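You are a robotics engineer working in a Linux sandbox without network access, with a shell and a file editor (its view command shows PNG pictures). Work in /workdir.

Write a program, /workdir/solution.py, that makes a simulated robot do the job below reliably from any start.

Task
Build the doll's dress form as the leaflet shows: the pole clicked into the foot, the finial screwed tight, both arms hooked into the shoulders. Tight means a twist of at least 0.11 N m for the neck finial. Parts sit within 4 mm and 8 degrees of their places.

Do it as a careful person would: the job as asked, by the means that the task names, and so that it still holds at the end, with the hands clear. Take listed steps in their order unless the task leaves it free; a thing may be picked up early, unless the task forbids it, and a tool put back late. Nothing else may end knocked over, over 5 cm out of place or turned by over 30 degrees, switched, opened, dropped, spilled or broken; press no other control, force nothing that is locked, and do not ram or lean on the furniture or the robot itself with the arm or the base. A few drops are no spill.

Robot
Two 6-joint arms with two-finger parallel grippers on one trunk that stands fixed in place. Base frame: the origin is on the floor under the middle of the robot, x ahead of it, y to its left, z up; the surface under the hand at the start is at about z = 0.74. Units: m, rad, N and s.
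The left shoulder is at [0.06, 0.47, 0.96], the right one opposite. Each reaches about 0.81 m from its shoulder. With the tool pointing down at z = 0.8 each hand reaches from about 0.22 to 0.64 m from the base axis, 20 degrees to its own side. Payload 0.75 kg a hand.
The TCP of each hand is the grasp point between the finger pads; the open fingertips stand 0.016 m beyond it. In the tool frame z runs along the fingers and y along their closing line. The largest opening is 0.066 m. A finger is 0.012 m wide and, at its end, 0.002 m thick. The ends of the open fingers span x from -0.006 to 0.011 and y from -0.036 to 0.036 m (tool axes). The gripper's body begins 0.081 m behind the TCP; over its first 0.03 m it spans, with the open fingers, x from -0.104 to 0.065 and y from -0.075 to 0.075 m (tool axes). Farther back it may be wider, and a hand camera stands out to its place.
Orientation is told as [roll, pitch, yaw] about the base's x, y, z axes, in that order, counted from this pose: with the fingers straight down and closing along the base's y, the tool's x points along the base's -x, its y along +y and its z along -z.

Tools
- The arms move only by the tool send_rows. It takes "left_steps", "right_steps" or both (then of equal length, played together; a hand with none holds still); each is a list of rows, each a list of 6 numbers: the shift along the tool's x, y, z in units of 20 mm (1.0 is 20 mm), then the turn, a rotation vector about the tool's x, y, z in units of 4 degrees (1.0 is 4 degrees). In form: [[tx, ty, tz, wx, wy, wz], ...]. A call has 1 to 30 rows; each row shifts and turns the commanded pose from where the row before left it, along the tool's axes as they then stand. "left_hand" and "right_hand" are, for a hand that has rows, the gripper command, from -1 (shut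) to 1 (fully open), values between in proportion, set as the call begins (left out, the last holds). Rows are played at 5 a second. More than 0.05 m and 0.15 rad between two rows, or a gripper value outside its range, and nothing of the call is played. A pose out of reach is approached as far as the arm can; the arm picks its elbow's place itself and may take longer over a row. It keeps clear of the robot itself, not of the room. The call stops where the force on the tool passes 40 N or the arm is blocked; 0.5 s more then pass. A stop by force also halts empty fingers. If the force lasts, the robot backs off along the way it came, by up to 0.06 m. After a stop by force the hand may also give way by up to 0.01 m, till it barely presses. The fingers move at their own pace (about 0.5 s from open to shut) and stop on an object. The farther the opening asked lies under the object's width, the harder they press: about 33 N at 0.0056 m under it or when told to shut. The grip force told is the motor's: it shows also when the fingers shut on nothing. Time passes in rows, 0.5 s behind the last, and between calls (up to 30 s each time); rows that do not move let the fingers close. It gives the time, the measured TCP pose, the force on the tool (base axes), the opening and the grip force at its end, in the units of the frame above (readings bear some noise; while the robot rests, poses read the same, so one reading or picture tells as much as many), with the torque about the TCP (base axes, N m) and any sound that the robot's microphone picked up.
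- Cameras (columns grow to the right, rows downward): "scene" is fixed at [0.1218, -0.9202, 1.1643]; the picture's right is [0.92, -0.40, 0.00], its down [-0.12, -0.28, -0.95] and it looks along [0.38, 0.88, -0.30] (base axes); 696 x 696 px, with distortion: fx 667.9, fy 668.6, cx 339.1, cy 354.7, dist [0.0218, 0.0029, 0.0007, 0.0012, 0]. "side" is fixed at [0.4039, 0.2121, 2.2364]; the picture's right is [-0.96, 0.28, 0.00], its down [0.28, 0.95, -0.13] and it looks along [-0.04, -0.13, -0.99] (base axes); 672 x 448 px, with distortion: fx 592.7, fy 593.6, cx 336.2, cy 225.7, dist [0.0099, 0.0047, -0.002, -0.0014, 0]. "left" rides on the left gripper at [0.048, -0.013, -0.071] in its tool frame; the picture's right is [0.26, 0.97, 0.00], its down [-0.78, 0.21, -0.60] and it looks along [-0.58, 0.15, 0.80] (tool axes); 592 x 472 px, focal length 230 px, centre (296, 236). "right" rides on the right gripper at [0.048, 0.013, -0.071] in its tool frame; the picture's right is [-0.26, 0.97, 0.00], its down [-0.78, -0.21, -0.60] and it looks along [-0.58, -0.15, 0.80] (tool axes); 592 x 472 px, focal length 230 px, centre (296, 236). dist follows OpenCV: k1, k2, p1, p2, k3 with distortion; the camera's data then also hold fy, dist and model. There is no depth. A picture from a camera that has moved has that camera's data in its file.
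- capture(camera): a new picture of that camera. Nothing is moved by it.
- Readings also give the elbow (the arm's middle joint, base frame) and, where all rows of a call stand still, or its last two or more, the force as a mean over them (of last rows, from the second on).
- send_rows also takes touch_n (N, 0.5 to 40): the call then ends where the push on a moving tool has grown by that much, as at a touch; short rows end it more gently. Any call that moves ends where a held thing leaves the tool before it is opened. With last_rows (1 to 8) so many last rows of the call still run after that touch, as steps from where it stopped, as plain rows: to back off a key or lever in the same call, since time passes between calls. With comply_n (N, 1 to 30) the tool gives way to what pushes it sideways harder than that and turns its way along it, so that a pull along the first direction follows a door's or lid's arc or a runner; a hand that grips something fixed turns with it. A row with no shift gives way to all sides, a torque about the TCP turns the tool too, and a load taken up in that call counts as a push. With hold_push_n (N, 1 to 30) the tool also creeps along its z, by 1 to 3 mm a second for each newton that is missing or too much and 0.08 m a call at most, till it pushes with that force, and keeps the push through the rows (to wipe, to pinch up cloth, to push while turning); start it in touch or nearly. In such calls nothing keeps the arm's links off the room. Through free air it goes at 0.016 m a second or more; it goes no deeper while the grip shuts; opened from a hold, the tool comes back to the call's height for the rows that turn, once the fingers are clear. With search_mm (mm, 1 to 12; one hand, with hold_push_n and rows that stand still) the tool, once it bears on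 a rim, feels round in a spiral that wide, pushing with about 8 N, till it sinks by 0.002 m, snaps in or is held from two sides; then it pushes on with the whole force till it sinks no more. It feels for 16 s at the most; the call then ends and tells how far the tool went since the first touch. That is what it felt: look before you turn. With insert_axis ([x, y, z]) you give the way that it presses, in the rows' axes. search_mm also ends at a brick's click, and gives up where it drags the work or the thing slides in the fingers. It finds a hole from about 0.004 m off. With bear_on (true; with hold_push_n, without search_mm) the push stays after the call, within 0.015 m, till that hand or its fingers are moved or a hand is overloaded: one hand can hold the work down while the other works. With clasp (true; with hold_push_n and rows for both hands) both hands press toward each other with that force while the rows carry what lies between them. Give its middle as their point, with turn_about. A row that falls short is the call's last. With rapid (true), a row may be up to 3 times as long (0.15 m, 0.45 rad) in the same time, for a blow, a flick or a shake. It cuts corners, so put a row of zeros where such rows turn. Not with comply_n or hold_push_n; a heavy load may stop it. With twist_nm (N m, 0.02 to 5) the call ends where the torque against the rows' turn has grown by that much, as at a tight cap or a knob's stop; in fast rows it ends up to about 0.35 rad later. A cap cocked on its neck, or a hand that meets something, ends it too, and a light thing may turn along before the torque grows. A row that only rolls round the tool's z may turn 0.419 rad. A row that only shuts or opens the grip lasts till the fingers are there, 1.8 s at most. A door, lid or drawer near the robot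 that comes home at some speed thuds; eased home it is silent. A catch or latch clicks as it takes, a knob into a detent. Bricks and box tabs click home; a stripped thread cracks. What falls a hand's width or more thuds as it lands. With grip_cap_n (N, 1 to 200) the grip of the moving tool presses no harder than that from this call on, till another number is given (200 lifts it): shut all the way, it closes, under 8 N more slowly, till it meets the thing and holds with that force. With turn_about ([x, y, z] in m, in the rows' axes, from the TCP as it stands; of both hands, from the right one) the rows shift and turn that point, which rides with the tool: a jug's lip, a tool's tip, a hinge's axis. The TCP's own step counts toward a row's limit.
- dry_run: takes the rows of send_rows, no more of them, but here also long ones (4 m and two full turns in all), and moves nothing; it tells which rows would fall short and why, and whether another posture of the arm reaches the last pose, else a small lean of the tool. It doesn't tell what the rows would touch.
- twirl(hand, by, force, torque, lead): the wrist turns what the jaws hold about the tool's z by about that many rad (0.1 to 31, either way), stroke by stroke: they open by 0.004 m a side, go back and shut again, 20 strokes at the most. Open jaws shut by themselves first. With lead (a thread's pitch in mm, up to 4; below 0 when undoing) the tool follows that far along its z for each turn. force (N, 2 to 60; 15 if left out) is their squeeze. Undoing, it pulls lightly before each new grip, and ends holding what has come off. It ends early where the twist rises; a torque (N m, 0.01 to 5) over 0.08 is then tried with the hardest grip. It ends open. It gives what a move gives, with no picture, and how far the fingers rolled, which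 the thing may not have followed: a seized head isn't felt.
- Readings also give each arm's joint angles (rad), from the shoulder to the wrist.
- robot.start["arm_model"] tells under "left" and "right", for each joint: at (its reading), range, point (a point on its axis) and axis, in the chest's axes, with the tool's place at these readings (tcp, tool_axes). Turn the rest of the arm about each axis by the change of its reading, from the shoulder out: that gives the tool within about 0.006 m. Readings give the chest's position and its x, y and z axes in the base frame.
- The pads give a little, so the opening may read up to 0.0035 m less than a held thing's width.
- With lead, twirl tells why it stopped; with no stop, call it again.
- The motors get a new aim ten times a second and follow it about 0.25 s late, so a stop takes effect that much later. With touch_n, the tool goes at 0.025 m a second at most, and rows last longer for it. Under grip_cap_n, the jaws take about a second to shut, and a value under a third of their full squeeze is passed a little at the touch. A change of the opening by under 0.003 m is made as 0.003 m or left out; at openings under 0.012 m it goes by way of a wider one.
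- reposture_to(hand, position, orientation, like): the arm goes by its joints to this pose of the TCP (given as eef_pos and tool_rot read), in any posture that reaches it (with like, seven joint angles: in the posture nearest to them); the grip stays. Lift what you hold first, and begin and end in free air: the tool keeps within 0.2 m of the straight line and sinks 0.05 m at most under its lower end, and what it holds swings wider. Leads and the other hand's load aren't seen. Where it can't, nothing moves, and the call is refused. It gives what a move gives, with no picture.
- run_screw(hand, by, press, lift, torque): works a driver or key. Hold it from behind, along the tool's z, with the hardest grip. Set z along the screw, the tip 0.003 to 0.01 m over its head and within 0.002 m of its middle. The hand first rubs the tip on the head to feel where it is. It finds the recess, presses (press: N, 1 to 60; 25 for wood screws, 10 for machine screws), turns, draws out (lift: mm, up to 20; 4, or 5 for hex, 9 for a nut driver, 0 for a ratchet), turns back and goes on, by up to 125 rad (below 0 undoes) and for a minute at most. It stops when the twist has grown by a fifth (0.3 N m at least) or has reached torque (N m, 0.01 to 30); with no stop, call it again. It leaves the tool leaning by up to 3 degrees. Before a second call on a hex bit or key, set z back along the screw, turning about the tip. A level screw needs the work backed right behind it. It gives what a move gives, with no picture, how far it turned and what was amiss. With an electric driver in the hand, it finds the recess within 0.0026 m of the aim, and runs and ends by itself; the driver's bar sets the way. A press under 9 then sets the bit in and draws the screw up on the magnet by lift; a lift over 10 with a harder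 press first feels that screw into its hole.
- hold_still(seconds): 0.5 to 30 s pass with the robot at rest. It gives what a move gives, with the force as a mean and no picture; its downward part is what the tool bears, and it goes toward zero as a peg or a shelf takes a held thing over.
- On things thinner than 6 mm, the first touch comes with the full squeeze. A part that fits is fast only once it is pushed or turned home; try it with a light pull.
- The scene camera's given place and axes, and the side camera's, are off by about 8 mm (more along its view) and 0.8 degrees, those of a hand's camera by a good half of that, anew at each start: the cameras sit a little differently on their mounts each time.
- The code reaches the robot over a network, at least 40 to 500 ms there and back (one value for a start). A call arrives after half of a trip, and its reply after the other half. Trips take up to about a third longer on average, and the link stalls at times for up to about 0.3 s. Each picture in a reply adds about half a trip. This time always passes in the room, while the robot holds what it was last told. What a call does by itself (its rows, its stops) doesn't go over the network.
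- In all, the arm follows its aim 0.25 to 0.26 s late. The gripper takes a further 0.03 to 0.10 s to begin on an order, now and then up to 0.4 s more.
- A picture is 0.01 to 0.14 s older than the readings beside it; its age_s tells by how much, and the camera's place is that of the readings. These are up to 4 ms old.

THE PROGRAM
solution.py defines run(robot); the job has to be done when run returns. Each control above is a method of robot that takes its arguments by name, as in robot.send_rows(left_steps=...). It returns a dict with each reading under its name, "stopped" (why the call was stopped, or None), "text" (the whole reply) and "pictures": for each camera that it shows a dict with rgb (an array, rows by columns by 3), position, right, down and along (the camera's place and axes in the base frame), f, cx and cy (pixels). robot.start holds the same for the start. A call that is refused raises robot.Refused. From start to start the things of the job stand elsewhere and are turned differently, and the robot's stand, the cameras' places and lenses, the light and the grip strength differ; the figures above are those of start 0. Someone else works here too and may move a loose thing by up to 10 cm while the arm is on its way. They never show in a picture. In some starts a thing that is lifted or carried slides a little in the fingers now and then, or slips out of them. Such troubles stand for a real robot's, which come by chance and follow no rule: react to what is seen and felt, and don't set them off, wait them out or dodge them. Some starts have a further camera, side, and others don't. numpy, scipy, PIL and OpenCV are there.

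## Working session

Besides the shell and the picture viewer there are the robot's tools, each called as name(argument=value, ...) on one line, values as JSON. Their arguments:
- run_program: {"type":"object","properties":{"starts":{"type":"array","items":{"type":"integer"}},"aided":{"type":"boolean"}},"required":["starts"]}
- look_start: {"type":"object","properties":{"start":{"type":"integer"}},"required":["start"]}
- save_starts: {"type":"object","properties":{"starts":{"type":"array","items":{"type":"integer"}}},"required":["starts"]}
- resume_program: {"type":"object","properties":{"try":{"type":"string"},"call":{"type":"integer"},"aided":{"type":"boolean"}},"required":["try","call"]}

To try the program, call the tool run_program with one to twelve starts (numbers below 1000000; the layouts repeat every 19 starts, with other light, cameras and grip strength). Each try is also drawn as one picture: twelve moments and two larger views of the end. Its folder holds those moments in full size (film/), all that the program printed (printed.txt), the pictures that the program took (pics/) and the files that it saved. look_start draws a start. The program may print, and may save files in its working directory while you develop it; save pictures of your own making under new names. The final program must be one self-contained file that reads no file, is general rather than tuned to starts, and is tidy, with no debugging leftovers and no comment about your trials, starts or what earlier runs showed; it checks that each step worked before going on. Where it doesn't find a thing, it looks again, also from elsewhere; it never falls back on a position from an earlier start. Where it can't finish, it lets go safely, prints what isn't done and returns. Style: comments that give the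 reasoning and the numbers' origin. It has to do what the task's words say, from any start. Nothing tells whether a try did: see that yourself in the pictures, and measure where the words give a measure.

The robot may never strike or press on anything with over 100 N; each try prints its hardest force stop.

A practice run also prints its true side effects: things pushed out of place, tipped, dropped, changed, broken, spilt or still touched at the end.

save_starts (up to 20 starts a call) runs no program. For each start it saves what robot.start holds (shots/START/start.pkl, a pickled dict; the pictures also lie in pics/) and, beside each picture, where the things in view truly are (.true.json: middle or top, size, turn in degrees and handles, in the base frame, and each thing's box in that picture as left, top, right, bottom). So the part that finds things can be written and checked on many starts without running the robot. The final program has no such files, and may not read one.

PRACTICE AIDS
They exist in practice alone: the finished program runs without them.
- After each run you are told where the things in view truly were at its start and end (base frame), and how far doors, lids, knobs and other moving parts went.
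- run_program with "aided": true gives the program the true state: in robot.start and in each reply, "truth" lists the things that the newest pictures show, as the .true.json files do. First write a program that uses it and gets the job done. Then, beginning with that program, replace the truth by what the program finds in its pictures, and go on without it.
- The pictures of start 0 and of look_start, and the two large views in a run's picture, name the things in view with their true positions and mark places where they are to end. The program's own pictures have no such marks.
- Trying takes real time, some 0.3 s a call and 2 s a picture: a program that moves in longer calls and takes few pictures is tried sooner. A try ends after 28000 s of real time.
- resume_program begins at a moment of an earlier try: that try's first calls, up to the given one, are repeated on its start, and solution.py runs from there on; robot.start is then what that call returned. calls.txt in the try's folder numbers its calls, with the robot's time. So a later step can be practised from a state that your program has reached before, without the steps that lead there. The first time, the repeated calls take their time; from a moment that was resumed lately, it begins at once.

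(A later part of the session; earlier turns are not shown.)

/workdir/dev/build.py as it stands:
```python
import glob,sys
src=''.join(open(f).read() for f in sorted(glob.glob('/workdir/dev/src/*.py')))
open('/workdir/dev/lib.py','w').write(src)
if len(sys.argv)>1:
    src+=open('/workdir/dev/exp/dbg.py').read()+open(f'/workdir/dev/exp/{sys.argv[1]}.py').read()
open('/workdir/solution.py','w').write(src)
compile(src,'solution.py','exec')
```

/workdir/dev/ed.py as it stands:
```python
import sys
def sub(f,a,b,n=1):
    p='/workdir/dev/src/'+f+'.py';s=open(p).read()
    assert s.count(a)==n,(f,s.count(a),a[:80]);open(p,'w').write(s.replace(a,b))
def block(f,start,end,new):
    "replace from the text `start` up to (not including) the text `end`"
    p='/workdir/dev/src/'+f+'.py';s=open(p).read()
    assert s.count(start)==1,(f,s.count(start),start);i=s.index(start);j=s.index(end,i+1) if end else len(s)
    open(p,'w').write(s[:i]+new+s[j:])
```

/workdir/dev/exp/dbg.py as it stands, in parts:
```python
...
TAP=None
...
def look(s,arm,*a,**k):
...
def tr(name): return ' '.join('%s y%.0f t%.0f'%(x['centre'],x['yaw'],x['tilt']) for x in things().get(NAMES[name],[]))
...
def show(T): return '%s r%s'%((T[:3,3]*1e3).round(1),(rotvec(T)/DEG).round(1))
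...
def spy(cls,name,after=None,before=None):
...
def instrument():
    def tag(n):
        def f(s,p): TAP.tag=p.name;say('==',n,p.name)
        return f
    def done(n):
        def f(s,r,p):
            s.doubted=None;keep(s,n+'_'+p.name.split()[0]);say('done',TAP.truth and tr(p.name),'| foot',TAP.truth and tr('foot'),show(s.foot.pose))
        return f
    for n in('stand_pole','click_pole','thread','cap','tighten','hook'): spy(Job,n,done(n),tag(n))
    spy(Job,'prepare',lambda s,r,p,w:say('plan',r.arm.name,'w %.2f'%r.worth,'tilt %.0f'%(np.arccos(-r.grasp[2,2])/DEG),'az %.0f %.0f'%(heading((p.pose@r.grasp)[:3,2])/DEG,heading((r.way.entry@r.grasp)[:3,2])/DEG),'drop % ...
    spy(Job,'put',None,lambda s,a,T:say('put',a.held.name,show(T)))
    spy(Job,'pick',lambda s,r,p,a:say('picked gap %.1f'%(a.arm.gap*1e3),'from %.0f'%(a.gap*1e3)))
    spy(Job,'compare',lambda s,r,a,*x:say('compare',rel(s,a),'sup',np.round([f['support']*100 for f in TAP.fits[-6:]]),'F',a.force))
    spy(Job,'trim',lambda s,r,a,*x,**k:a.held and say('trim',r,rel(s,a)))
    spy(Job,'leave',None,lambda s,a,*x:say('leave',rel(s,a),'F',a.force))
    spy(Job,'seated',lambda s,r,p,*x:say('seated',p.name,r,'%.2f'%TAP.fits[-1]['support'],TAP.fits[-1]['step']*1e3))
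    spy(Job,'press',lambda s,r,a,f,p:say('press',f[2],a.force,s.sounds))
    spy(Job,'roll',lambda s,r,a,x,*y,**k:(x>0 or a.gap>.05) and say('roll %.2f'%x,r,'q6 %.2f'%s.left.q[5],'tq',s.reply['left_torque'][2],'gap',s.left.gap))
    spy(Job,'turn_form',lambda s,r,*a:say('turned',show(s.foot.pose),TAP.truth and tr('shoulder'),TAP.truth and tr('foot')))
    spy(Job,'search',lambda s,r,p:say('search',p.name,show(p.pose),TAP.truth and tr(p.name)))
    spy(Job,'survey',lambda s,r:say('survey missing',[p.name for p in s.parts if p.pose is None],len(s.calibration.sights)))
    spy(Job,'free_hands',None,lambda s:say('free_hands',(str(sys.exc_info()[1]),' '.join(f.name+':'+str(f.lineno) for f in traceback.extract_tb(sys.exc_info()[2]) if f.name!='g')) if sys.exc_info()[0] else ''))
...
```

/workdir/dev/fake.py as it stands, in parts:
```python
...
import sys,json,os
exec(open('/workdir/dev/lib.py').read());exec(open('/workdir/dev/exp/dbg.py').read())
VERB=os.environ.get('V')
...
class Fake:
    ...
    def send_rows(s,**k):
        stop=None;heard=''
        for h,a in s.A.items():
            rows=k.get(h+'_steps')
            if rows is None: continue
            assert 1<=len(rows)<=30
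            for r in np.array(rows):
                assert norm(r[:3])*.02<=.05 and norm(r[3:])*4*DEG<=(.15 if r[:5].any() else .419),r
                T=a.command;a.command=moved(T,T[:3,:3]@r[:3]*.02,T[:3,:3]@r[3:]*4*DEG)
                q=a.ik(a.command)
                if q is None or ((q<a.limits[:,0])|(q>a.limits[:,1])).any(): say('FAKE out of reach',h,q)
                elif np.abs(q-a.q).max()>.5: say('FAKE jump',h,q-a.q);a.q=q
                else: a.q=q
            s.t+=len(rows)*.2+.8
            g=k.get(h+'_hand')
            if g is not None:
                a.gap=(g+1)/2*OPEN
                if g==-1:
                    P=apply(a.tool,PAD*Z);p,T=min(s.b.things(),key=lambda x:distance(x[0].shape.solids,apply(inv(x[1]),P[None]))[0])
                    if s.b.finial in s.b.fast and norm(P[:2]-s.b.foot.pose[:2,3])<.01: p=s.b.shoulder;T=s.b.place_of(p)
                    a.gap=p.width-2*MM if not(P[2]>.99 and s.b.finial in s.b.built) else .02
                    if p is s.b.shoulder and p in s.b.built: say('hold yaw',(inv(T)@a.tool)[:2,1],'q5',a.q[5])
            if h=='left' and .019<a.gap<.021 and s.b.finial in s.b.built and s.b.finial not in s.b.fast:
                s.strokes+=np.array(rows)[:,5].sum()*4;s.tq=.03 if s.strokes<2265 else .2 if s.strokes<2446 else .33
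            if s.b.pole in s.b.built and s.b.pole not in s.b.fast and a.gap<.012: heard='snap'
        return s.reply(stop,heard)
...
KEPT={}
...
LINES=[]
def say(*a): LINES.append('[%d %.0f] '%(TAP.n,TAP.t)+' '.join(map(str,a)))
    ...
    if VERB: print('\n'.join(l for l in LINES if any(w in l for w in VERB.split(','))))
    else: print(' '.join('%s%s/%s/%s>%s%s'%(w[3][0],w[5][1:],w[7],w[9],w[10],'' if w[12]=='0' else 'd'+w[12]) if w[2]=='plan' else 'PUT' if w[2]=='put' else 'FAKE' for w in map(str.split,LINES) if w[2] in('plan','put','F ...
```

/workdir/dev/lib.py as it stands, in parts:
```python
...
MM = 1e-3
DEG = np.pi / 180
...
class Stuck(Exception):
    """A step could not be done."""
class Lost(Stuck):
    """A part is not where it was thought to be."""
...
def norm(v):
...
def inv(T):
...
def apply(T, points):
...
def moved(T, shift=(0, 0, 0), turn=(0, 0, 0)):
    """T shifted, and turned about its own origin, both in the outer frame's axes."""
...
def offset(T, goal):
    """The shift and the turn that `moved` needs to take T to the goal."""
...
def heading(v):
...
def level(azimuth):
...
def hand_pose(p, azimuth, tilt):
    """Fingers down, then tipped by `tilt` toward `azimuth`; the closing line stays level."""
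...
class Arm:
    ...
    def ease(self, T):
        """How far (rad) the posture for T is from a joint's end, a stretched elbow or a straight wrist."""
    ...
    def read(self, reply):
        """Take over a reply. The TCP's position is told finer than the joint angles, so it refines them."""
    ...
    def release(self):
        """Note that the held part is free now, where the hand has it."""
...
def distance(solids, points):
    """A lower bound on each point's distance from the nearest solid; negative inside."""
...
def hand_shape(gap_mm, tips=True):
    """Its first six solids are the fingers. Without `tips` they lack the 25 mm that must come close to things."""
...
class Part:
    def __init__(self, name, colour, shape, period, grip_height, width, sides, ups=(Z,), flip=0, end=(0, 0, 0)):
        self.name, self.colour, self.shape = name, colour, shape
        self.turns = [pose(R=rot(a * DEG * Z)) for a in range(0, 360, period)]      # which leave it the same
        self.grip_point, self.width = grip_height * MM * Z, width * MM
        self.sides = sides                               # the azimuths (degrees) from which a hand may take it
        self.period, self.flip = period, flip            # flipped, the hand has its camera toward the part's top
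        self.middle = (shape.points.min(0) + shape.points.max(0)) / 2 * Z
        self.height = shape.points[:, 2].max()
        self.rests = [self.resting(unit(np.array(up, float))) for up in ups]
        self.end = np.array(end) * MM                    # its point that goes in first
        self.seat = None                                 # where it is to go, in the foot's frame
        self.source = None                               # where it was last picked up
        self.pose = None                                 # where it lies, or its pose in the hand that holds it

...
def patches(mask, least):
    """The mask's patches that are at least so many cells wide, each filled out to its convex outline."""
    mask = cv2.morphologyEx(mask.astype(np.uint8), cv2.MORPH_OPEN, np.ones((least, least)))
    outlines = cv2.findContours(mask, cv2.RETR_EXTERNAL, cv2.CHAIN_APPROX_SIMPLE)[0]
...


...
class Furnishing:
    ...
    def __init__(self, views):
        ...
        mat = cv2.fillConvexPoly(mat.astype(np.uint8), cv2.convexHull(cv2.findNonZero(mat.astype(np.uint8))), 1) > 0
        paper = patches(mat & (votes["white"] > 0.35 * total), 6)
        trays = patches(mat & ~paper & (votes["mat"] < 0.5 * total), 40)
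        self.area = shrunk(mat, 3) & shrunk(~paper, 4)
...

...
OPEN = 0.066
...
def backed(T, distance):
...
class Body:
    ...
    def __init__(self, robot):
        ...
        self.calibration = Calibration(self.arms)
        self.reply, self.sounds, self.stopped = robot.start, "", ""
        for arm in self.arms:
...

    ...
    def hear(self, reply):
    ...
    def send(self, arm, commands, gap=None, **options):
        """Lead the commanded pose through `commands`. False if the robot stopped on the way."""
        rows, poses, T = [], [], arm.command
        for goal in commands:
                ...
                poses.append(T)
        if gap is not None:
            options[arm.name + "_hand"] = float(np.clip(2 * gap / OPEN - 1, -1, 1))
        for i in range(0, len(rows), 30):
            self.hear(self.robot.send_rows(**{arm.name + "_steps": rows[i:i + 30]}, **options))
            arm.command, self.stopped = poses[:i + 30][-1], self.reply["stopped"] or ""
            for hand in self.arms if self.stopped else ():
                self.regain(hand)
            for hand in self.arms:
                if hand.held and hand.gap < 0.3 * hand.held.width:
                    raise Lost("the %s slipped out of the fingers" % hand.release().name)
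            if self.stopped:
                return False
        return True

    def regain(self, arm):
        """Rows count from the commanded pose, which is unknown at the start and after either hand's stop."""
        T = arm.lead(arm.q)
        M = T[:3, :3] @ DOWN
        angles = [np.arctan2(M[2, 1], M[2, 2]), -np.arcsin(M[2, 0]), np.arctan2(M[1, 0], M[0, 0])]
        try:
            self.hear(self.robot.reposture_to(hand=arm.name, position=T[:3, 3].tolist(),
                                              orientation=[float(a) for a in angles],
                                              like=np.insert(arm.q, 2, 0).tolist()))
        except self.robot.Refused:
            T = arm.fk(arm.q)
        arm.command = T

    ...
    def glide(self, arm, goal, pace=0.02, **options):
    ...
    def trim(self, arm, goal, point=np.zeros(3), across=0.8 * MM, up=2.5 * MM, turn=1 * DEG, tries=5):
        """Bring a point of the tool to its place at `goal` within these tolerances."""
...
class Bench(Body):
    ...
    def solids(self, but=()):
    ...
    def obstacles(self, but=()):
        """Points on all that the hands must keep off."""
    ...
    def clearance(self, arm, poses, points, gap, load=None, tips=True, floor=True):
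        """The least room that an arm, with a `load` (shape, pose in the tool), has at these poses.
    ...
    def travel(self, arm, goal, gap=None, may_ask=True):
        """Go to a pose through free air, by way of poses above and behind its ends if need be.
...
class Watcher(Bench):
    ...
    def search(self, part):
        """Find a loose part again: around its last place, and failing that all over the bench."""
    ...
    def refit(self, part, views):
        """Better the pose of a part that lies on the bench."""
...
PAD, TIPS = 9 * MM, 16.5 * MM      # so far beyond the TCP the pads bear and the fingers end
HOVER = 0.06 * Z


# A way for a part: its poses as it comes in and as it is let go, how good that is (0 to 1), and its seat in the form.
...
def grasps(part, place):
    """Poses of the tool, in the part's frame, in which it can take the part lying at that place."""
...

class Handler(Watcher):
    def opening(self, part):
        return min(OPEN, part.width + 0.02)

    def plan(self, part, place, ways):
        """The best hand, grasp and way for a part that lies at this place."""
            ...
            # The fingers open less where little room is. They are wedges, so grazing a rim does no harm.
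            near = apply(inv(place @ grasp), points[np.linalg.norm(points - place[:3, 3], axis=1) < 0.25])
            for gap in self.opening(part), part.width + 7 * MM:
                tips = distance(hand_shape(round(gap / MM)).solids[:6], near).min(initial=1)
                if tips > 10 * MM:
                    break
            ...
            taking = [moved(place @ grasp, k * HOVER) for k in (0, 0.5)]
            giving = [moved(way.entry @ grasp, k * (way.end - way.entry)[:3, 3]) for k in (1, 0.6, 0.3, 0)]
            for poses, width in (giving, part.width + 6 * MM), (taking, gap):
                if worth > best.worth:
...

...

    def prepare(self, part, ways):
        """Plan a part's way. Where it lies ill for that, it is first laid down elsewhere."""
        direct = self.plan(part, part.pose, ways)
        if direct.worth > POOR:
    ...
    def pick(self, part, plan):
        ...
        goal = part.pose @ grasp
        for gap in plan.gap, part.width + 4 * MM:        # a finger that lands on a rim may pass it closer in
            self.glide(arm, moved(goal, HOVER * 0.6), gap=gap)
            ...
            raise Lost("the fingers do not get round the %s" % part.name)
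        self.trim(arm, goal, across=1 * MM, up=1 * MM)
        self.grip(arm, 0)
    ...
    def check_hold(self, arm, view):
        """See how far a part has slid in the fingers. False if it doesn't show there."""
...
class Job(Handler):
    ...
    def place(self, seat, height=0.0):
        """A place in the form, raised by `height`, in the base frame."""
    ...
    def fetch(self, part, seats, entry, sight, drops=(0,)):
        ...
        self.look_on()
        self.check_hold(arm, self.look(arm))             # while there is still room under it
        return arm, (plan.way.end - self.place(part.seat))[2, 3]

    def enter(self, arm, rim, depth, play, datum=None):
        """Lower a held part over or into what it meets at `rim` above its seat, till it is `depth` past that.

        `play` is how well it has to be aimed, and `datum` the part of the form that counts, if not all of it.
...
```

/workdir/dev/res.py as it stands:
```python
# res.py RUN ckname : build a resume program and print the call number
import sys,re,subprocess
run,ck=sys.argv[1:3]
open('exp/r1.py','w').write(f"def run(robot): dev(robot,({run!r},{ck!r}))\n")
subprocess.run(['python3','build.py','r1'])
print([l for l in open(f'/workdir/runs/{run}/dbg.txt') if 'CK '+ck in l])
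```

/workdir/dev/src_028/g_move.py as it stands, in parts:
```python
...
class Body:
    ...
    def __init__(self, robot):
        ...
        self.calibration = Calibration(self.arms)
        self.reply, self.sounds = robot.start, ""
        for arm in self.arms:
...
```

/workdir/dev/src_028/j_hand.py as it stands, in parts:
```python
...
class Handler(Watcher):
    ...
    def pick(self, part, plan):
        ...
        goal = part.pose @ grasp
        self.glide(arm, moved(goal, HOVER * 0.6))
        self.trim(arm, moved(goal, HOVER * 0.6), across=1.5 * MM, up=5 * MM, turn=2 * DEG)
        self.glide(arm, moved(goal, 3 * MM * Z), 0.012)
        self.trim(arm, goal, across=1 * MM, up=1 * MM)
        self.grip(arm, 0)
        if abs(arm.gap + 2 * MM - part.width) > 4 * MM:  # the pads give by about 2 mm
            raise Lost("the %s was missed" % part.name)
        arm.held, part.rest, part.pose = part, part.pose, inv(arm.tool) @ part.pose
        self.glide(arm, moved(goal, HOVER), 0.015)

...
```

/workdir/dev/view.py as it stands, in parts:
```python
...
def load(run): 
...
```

View /workdir/pics/v.png

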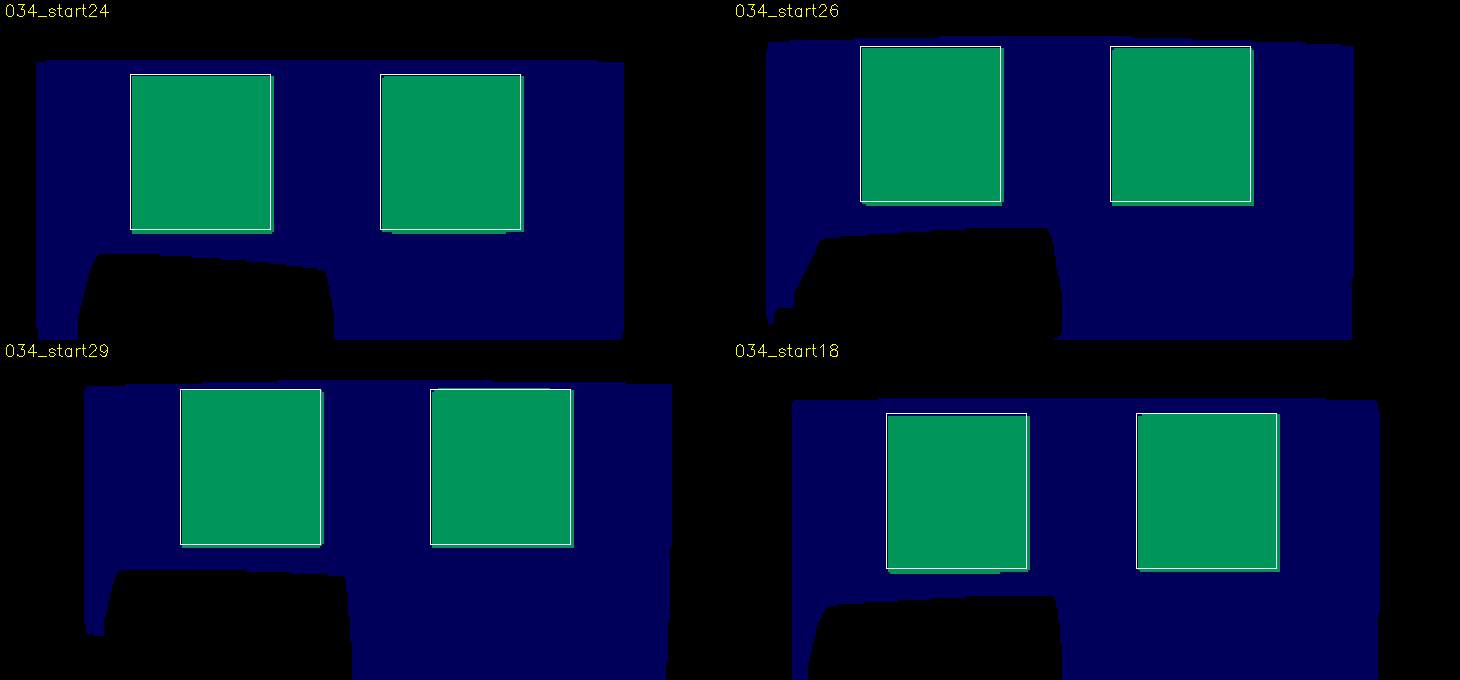

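```bash
cd /workdir/dev; grep -n "stopped" src/*.py; cat > /tmp/e3.py <<'EOF'
from ed import *
sub('f_wchart','''    """The mask's patches that are at least so many cells wide, each filled out to its convex outline."""''','''    """The mask's patches that are at least so many cells wide (an odd number), filled out to convex outlines."""''')
sub('f_wchart','0.35 * total), 6)','0.35 * total), 5)')
sub('f_wchart','0.5 * total), 40)','0.5 * total), 41)')
sub('g_move','self.reply, self.sounds, self.stopped = robot.start, "", ""','self.reply, self.sounds = robot.start, ""')
block('g_move','        rows, poses, T = [], [], arm.command','    def regain','''        if gap is not None:
            options[arm.name + "_hand"] = float(np.clip(2 * gap / OPEN - 1, -1, 1))
        commands = collections.deque(commands)
        while commands:
            rows, T = [], arm.command
            while commands and len(rows) < 30:
                step = offset(T, commands[0])
                roll = np.abs(np.r_[step[:3], np.cross(step[3:], T[:3, 2])]).max() < 1e-8
                n = int(max(norm(step[:3]) / 0.048, norm(step[3:]) / (0.41 if roll else 0.145))) + 1     # a row's limits
                rows.append((np.r_[step[:3] @ T[:3, :3] / 0.02, step[3:] @ T[:3, :3] / (4 * DEG)] / n).round(6).tolist())
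                T = commands.popleft() if n == 1 else moved(T, step[:3] / n, step[3:] / n)
            reply = self.robot.send_rows(**{arm.name + "_steps": rows}, **options)
            self.hear(reply)
            arm.command = T
            for hand in self.arms:
                if reply["stopped"] or hand.name + " hand out of reach" in reply["text"]:
                    self.regain(hand)
            for hand in self.arms:
                if hand.held and hand.gap < 0.3 * hand.held.width:
                    raise Lost("the %s slipped out of the fingers" % hand.release().name)
            if reply["stopped"]:
                return False
        return True

''')
sub('g_move','''"""Rows count from the commanded pose, which is unknown at the start and after either hand's stop."""''','''"""Name the commanded pose anew. Rows count from it, and it is unknown at the start and after a stop."""''')
sub('j_hand','''class Handler(Watcher):
''','''def giving(way, grasp):
    """The tool's poses as it brings a part along this way and draws back."""
    poses = [moved(way.entry @ grasp, k * (way.end - way.entry)[:3, 3]) for k in (1, 0.6, 0.3, 0)]
    return poses + [backed(poses[0], 0.05)]


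def finger_room(T, gap, points):
    near = apply(inv(T), points[np.linalg.norm(points - T[:3, 3], axis=1) < 0.15])
    return distance(hand_shape(round(gap / MM)).solids[:6], near).min(initial=1)


class Handler(Watcher):
''')
sub('j_hand','''            near = apply(inv(place @ grasp), points[np.linalg.norm(points - place[:3, 3], axis=1) < 0.25])
''','')
sub('j_hand','''                tips = distance(hand_shape(round(gap / MM)).solids[:6], near).min(initial=1)
''','''                tips = finger_room(place @ grasp, gap, points)
''')
sub('j_hand','''            giving = [moved(way.entry @ grasp, k * (way.end - way.entry)[:3, 3]) for k in (1, 0.6, 0.3, 0)]
            for poses, width in (giving, part.width''','''            for poses, width in (giving(way, grasp), part.width''')
sub('j_hand','''    def prepare(self, part, ways):
        """Plan a part's way. Where it lies ill for that, it is first laid down elsewhere."""
''','''    def pull_clear(self, part):
        """Draw a flat block away from what it lies against, with the shut fingertips in its hole."""
        points, outline = self.obstacles([part]), apply(part.pose, part.shape.points)

        def room(shift):
            return np.linalg.norm((outline + shift)[:, None, :2] - points[:, :2], axis=2).min()

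        def hold(side):
            hole = apply(part.pose, (part.height - 0.005) * Z)
            return backed(hand_pose(hole, heading(shift) + side * np.pi / 2, 20 * DEG), TIPS)

        shift = max((0.025 * level(a * DEG) for a in range(0, 360, 30)), key=lambda s: room(s / 2) + room(s))
        arm, side = max(itertools.product(self.arms, (1, -1)), key=lambda o: min(
            o[0].ease(hold(o[1])) / 10, self.clearance(o[0], [hold(o[1]), moved(hold(o[1]), shift)], points, 0, tips=False)))
        self.travel(arm, moved(hold(side), HOVER), OPEN)
        self.refit(part, [self.look(arm)])
        self.glide(arm, moved(hold(side), 0.015 * Z), 0.012, gap=0)
        self.trim(arm, moved(hold(side), 0.012 * Z), TIPS * Z, turn=2 * DEG)
        self.glide(arm, hold(side), 0.004, free=False)
        goal = moved(hold(side), shift + 0.6 * (arm.tool - hold(side))[2, 3] * Z)      # touching, but hardly pressing
        self.glide(arm, goal, 0.004, free=False)
        self.glide(arm, moved(arm.tool, HOVER), 0.015)
        part.pose = moved(part.pose, 0.7 * shift)
        self.search(part)

    def prepare(self, part, ways):
        """Plan a part's way. Where it lies ill for that, it is first drawn clear or laid down elsewhere."""
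        points = self.obstacles([part])
        if part.flat and all(finger_room(part.pose @ grasp, part.width + 7 * MM, points) < 1.5 * MM
                             for grasp in grasps(part, part.pose)):
            self.pull_clear(part)
''')
block('j_hand','        for gap in plan.gap, part.width + 4 * MM:','        self.trim(arm, goal, across=1 * MM, up=1 * MM)','''        self.glide(arm, moved(goal, HOVER * 0.6))
        self.trim(arm, moved(goal, HOVER * 0.6), across=1 * MM, up=5 * MM, turn=2 * DEG)
        self.glide(arm, moved(goal, 3 * MM * Z), 0.008, free=False)
        if (arm.tool - goal)[2, 3] > 7 * MM or arm.force[2] > 18:       # a finger has landed on something
            if part.flat:
                self.glide(arm, moved(goal, HOVER), 0.015)
                self.pull_clear(part)
            raise Lost("the fingers do not get round the %s" % part.name)
''')
sub('e_parts','''        self.rests = [''','''        self.flat = self.height < 0.65 * self.width      # it can be drawn along by its top without tipping
        self.rests = [''')
sub('k_job','''        self.check_hold(arm, self.look(arm))             # while there is still room under it
''','''        self.check_hold(arm, self.look(arm))             # while there is still room under it
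        planned, now = (self.clearance(arm, giving(plan.way, grasp), self.obstacles([part]), arm.gap, tips=False)
                        for grasp in (plan.grasp, inv(part.pose)))
        if now < min(4 * MM, planned - 4 * MM):
            raise Stuck("the %s has slid too far in the fingers" % part.name)
''')
p='exp/dbg.py';s=open(p).read()
s=s.replace("    spy(Job,'put',None","    spy(Job,'pull_clear',None,lambda s,p:say('pull',p.name,show(p.pose),TAP.truth and tr(p.name)))\n    spy(Job,'put',None")
open(p,'w').write(s)
p='fake.py';s=open(p).read()
s=s.replace("else 'PUT' if w[2]=='put' else 'FAKE' for w in map(str.split,LINES) if w[2] in('plan','put','FAKE')","else w[2].upper() for w in map(str.split,LINES) if w[2] in('plan','put','FAKE','pull')")
s=s.replace("KEPT={}\n","KEPT={}\nspy(Job,'search',None,lambda s,p:KEPT.update({p:p.pose}))\n")
s=s.replace("                if g==-1:","                if g==-1 and len(rows)<=2 or k.get('grip_cap_n')==30:")
open(p,'w').write(s)
EOF
PYTHONPATH=. python3 /tmp/e3.py; python3 build.py full;  python3 t15.py 034_start24 034_start26; python3 - <<'EOF'
from view import *
import glob
R=[]
for r in sorted(glob.glob('/workdir/runs/03[34]_*')):
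    L=load(r.split('/')[-1]);M=L['moves']
    for m,p in zip(M[1:],M):
        if m['rows']==3 and m['k'].get('free')==False and m['tag']!='pole' and any(c[1].get(m['arm']+'_hand')==-1 for c in L['calls'][m['n']:m['n']+6]): R.append((m['force'][2],m['e'][2]*1e3,r[-11:],m['tag']))
R.sort();print(len(R),[(round(a),round(b,1),c,d) for a,b,c,d in R[-14:]])
EOF
(python3 -u fake.py 0 1 2 3 4 5 6 7 8 > /tmp/f1.txt & python3 -u fake.py 9 10 11 12 13 14 15 16 17 18 > /tmp/f2.txt; wait); cat /tmp/f1.txt /tmp/f2.txt | cut -c1-330
```

```text
src/g_move.py:36:        self.reply, self.sounds, self.stopped = robot.start, "", ""
src/g_move.py:57:        """Lead the commanded pose through `commands`. False if the robot stopped on the way."""
src/g_move.py:71:            arm.command, self.stopped = poses[:i + 30][-1], self.reply["stopped"] or ""
src/g_move.py:72:            for hand in self.arms if self.stopped else ():
src/g_move.py:77:            if self.stopped:
src/g_move.py:105:            raise Stuck("the %s hand was stopped on its way" % arm.name)
034_start24 overhang near/far/right/left [[-2, 4, 0, 0], [-2, 4, 0, 0]] [('lower disc', np.float64(744.9)), ('upper disc', np.float64(739.7))] []
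034_start26 overhang near/far/right/left [[0, 2, -1, 1], [0, 2, -1, 1]] [('lower disc', np.float64(744.9)), ('upper disc', np.float64(744.9))] []
131 [(3, np.float64(1.0), '034_start20', 'upper disc'), (3, np.float64(0.6), '034_start29', 'lower disc'), (3, np.float64(0.2), '033_start12', 'second arm'), (3, np.float64(1.6), '034_start29', 'hip'), (4, np.float64(0.7), '034_start26', 'sleeve'), (4, np.float64(0.4), '034_start24', 'lower disc'), (4, np.float64(0.8), '033_start16', 'upper disc'), (4, np.float64(0.9), '033_start12', 'lower disc'), (4, np.float64(-0.3), '033_start17', 'waist'), (4, np.float64(0.5), '034_start22', 'upper disc'), (4, np.float64(1.1), '034_start22', 'waist'), (5, np.float64(1.1), '034_start26', 'hip'), (5, np.float64(0.6), '034_start29', 'lower disc'), (6, np.float64(0.4), '034_start22', 'first arm')]
start 0 calls 444 sim 890 cpu 45 left [] foot [340.  70.]
r.18/80/180>90 r.37/60/80>90 PUT l.14/55/110>-90 l.10/30/-90>-90d36 l.25/45/-90>-90d12 l.41/35/-115>-90 l.48/10/-90>-90 l.47/5/-90>-90 r.41/35/90>90 r.40/45/75>105 r.21/75/-153>90 r.22/75/-153>90
start 1 calls 431 sim 882 cpu 13 left [] foot [340.  50.]
r.29/70/180>-0 r.23/55/75>90 l.09/55/-90>-90 l.12/35/-142>-90d36 l.40/50/-90>-90 l.12/0/0>0d12 l.47/20/-90>-90 l.40/5/28>-90 r.38/35/-33>15 r.46/40/-15>15 r.20/80/-141>90 r.23/80/-141>90
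start 2 calls 447 sim 917 cpu 15 left [] foot [340.  50.]
r.22/75/180>-0 r.26/60/42>120 l.21/55/-90>-90 PUT l.17/35/-104>-90d36 l.28/45/-90>-90d12 l.38/35/-121>-90 l.34/25/-90>-90 l.41/10/-90>-90 r.32/30/41>60 r.40/35/-15>15 r.19/85/-116>90 r.23/80/-141>90
start 3 calls 457 sim 934 cpu 20 left [] foot [340.  50.]
r.29/70/180>-0 r.37/60/75>90 PUT l.17/55/62>-90 l.11/35/-91>-90d36 l.40/50/-89>-90 PULL l.18/5/-44>-90d12 l.48/15/-89>-90 l.46/5/-89>-90 r.44/40/73>105 r.46/40/-15>15 r.20/80/-141>90 r.23/80/-141>90
start 4 calls 433 sim 884 cpu 14 left [] foot [340.  50.]
r.29/70/180>-0 r.11/55/65>75 l.09/55/-90>-90 l.14/35/-107>-90d36 l.40/50/-90>-90 l.42/35/-80>-90 l.47/20/-90>-90 l.47/5/-90>-90 r.43/30/90>90 r.46/40/-15>15 r.20/80/-141>90 r.23/80/-141>90
start 5 calls 446 sim 910 cpu 14 left [] foot [340.  50.]
r.29/70/180>-0 r.15/55/77>90 l.08/55/-90>-90 l.11/35/-145>-90d36 l.40/50/-90>-90 PULL FAKE FAKE FAKE FAKE FAKE FAKE FAKE FAKE FAKE FAKE FAKE FAKE FAKE FAKE l.12/0/0>0d12 l.47/20/-90>-90 l.47/5/-90>-90 r.43/35/61>105 r.46/40/-15>15 r.20/80/-141>90 r.23/80/-141>90
start 6 calls 455 sim 928 cpu 22 left [] foot [340.  50.]
r.29/70/180>-0 r.30/60/101>90 PUT l.21/55/-32>-90 PUT l.19/45/-141>-90d24 l.40/50/-90>-90 l.11/0/0>0d12 l.47/20/-90>-90 l.47/5/-90>-90 r.43/30/90>90 r.46/40/-15>15 r.21/80/-141>90 r.23/80/-141>90
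start 7 calls 476 sim 984 cpu 70 left [] foot [340.  50.]
r.34/65/180>-0 r.26/60/73>90 PUT l.22/55/-86>-90 PULL FAKE FAKE FAKE FAKE FAKE FAKE FAKE FAKE FAKE FAKE FAKE FAKE FAKE FAKE FAKE FAKE FAKE FAKE FAKE FAKE FAKE FAKE FAKE FAKE FAKE FAKE FAKE FAKE FAKE FAKE FAKE FAKE FAKE FAKE FAKE FAKE FAKE FAKE FAKE FAKE FAKE FAKE FAKE FAKE FAKE FAKE FAKE FAKE FAKE FAKE FAKE FAKE FAKE FAKE FAKE F
start 8 calls 443 sim 899 cpu 13 left [] foot [340.  70.]
r.12/80/180>90 r.20/60/56>120 PUT l.29/55/-100>-90 l.10/35/-90>-90d36 l.36/50/-90>-90 l.10/0/0>0d12 l.47/10/-90>-90 l.46/5/-90>-90 r.29/35/-16>90 r.38/30/75>75 r.22/75/-153>90 r.22/80/-141>90
start 9 calls 429 sim 866 cpu 13 left [] foot [340.  50.]
r.22/75/180>-0 r.26/60/42>120 l.21/55/-90>-90 l.21/50/-115>-90d12 l.29/50/-90>-90 l.39/35/-115>-90 l.34/25/-90>-90 l.41/10/-90>-90 r.40/25/75>75 r.40/35/-15>15 r.19/85/-116>90 r.23/80/-141>90
start 10 calls 458 sim 933 cpu 76 left [] foot [340.  70.]
r.17/80/180>90 r.31/60/107>90 PUT l.27/55/-27>-90 PUT l.10/35/98>-90d36 l.21/35/-90>-90d24 l.17/0/0>0d12 l.47/10/-90>-90 l.46/5/-90>-90 r.36/30/-5>60 r.42/35/90>90 r.22/75/-153>90 r.23/75/-153>90
start 11 calls 459 sim 939 cpu 16 left [] foot [340.  70.]
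r.12/80/180>90 r.24/60/47>105 PUT l.15/55/-5>-90 l.09/35/-107>-90d36 l.36/50/-90>-90 PULL FAKE FAKE FAKE FAKE FAKE FAKE FAKE FAKE FAKE FAKE FAKE FAKE FAKE FAKE FAKE FAKE FAKE FAKE FAKE FAKE FAKE FAKE FAKE FAKE FAKE FAKE FAKE FAKE FAKE FAKE FAKE FAKE FAKE FAKE FAKE FAKE FAKE FAKE FAKE FAKE FAKE FAKE FAKE FAKE FAKE FAKE FAKE FAKE 
start 12 calls 444 sim 905 cpu 20 left [] foot [340.  50.]
r.29/70/180>-0 r.31/60/87>90 PUT l.21/55/-32>-90 l.13/35/-138>-90d36 l.27/45/-90>-90d12 l.41/35/-90>-90 l.47/20/-90>-90 l.47/5/-90>-90 r.41/25/-18>45 r.46/40/-15>15 r.20/80/-141>90 r.23/80/-141>90
start 13 calls 429 sim 862 cpu 13 left [] foot [360.  70.]
r.02/85/180>90 r.33/60/45>90 l.31/55/-90>-90 l.25/50/-98>-90d12 l.39/50/-90>-90 l.40/35/-91>-90 l.23/25/-90>-90 l.28/5/-93>-90 r.32/30/43>45 r.30/30/30>60 r.18/80/-141>90 r.18/85/-116>90
start 14 calls 429 sim 873 cpu 14 left [] foot [340.  50.]
r.29/70/180>-0 r.24/60/40>120 l.06/55/-88>-90 l.13/50/-122>-90d12 l.27/45/-88>-90d12 l.40/35/-135>-90 l.48/15/-88>-90 l.46/10/-88>-90 r.36/30/-30>60 r.46/40/-15>15 r.20/80/-141>90 r.23/80/-141>90
start 15 calls 441 sim 894 cpu 11 left [] foot [360.  50.]
r.13/80/180>-0 r.29/60/60>90 l.34/55/-90>-90 PUT l.15/35/-145>-90d36 l.37/50/-90>-90 l.16/10/21>-90d12 l.18/35/-90>-90 l.26/15/-90>-90 r.33/30/60>60 r.34/25/30>60 r.18/90/-76>90 r.20/80/-141>90
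start 16 calls 444 sim 905 cpu 15 left [] foot [340.  50.]
r.29/70/180>-0 r.27/55/67>90 l.09/55/-90>-90 PUT l.19/45/-141>-90d24 l.40/50/-90>-90 l.19/35/-36>-90 l.47/20/-90>-90 l.47/5/-90>-90 r.43/30/90>90 r.46/40/-15>15 r.20/80/-141>90 r.23/80/-141>90
start 17 calls 445 sim 905 cpu 44 left [] foot [340.  50.]
r.29/70/180>-0 r.24/60/46>120 l.08/55/-90>-90 PUT l.13/35/-150>-90d36 l.27/45/-90>-90d12 l.41/35/-90>-90 l.47/20/-90>-90 l.47/5/-90>-90 r.44/40/-62>15 r.46/40/-15>15 r.20/80/-141>90 r.23/80/-141>90
start 18 calls 444 sim 893 cpu 45 left [] foot [340.  70.]
r.18/80/180>90 r.15/55/47>120 PUT l.14/55/110>-90 l.10/30/-90>-90d36 l.39/50/-90>-90 l.30/35/-129>-90 l.48/10/-90>-90 l.47/5/-90>-90 r.40/30/-20>60 r.40/45/75>105 r.21/75/-153>90 r.22/75/-153>90
```

```bash
cd /workdir/dev; cat > /tmp/e4.py <<'EOF'
from ed import *
block('j_hand','        def hold(side):','        self.search(part)\n\n    def prepare','''        def hold(azimuth):                               # leaning, so that a corner of the tips drops in
            return backed(hand_pose(apply(part.pose, (part.height - 0.005) * Z), azimuth, 20 * DEG), TIPS)

        def worth(arm, azimuth):
            poses = [moved(hold(azimuth), step) for step in (HOVER, 0, shift, shift + HOVER)]
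            return min(*map(arm.ease, poses), 10 * self.clearance(arm, poses, points, 0, tips=False))

        shift = max((0.025 * level(a) for a in AROUND), key=lambda s: room(s / 2) + room(s))
        arm, azimuth = max(itertools.product(self.arms, AROUND), key=lambda option: worth(*option))
        self.travel(arm, moved(hold(azimuth), HOVER), OPEN)
        self.refit(part, [self.look(arm)])
        T = hold(azimuth)
        self.glide(arm, moved(T, 0.015 * Z), 0.012, gap=0)
        self.trim(arm, moved(T, 0.012 * Z), TIPS * Z, turn=2 * DEG)
        self.glide(arm, T, 0.004, free=False)
        self.glide(arm, moved(T, shift + 0.6 * (arm.tool - T)[2, 3] * Z), 0.004, free=False)      # hardly pressing
        self.glide(arm, moved(arm.tool, HOVER), 0.015)
        part.pose = moved(part.pose, 0.7 * shift)
''')
sub('j_hand','''HOVER = 0.06 * Z
''','''HOVER = 0.06 * Z
AROUND = np.arange(0, 360, 30) * DEG
''')
sub('j_hand','arm.force[2] > 18:','arm.force[2] > 15:')
EOF
PYTHONPATH=. python3 /tmp/e4.py; python3 build.py full; (python3 -u fake.py 5 7 > /tmp/f1.txt & python3 -u fake.py 3 11 > /tmp/f2.txt; wait); cat /tmp/f1.txt /tmp/f2.txt | cut -c1-330; python3 res.py 034_start24 thread_waist;  grep "CK thread_waist" /workdir/runs/034_start26/dbg.txt
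```

```text
start 5 calls 447 sim 913 cpu 15 left [] foot [340.  50.]
r.29/70/180>-0 r.15/55/77>90 l.08/55/-90>-90 l.11/35/-145>-90d36 l.40/50/-90>-90 PULL l.12/0/0>0d12 l.47/20/-90>-90 l.47/5/-90>-90 r.43/35/61>105 r.46/40/-15>15 r.20/80/-141>90 r.23/80/-141>90
start 7 calls 470 sim 959 cpu 67 left [] foot [340.  50.]
r.34/65/180>-0 r.26/60/73>90 PUT l.22/55/-86>-90 PULL PUT l.16/35/-69>-90d36 l.24/45/-90>-90d12 l.16/0/0>0d12 l.47/15/-90>-90 l.46/10/-90>-90 r.20/20/10>60 r.45/40/-15>15 r.23/80/-141>90 r.24/80/-141>90
start 3 calls 457 sim 936 cpu 22 left [] foot [340.  50.]
r.29/70/180>-0 r.37/60/75>90 PUT l.17/55/62>-90 l.11/35/-91>-90d36 l.40/50/-89>-90 PULL l.18/5/-44>-90d12 l.48/15/-89>-90 l.46/5/-89>-90 r.44/40/73>105 r.46/40/-15>15 r.20/80/-141>90 r.23/80/-141>90
start 11 calls 456 sim 933 cpu 16 left [] foot [340.  70.]
r.12/80/180>90 r.24/60/47>105 PUT l.15/55/-5>-90 l.09/35/-107>-90d36 l.36/50/-90>-90 PULL l.20/0/0>0d12 l.47/10/-90>-90 l.46/5/-90>-90 r.35/35/-6>30 r.38/30/75>75 r.22/75/-153>90 r.22/80/-141>90
['[173 329] CK thread_waist\n']
[177 384] CK thread_waist
```

```bash
cd /workdir/dev; python3 build.py full
```

```text
(no output)
```

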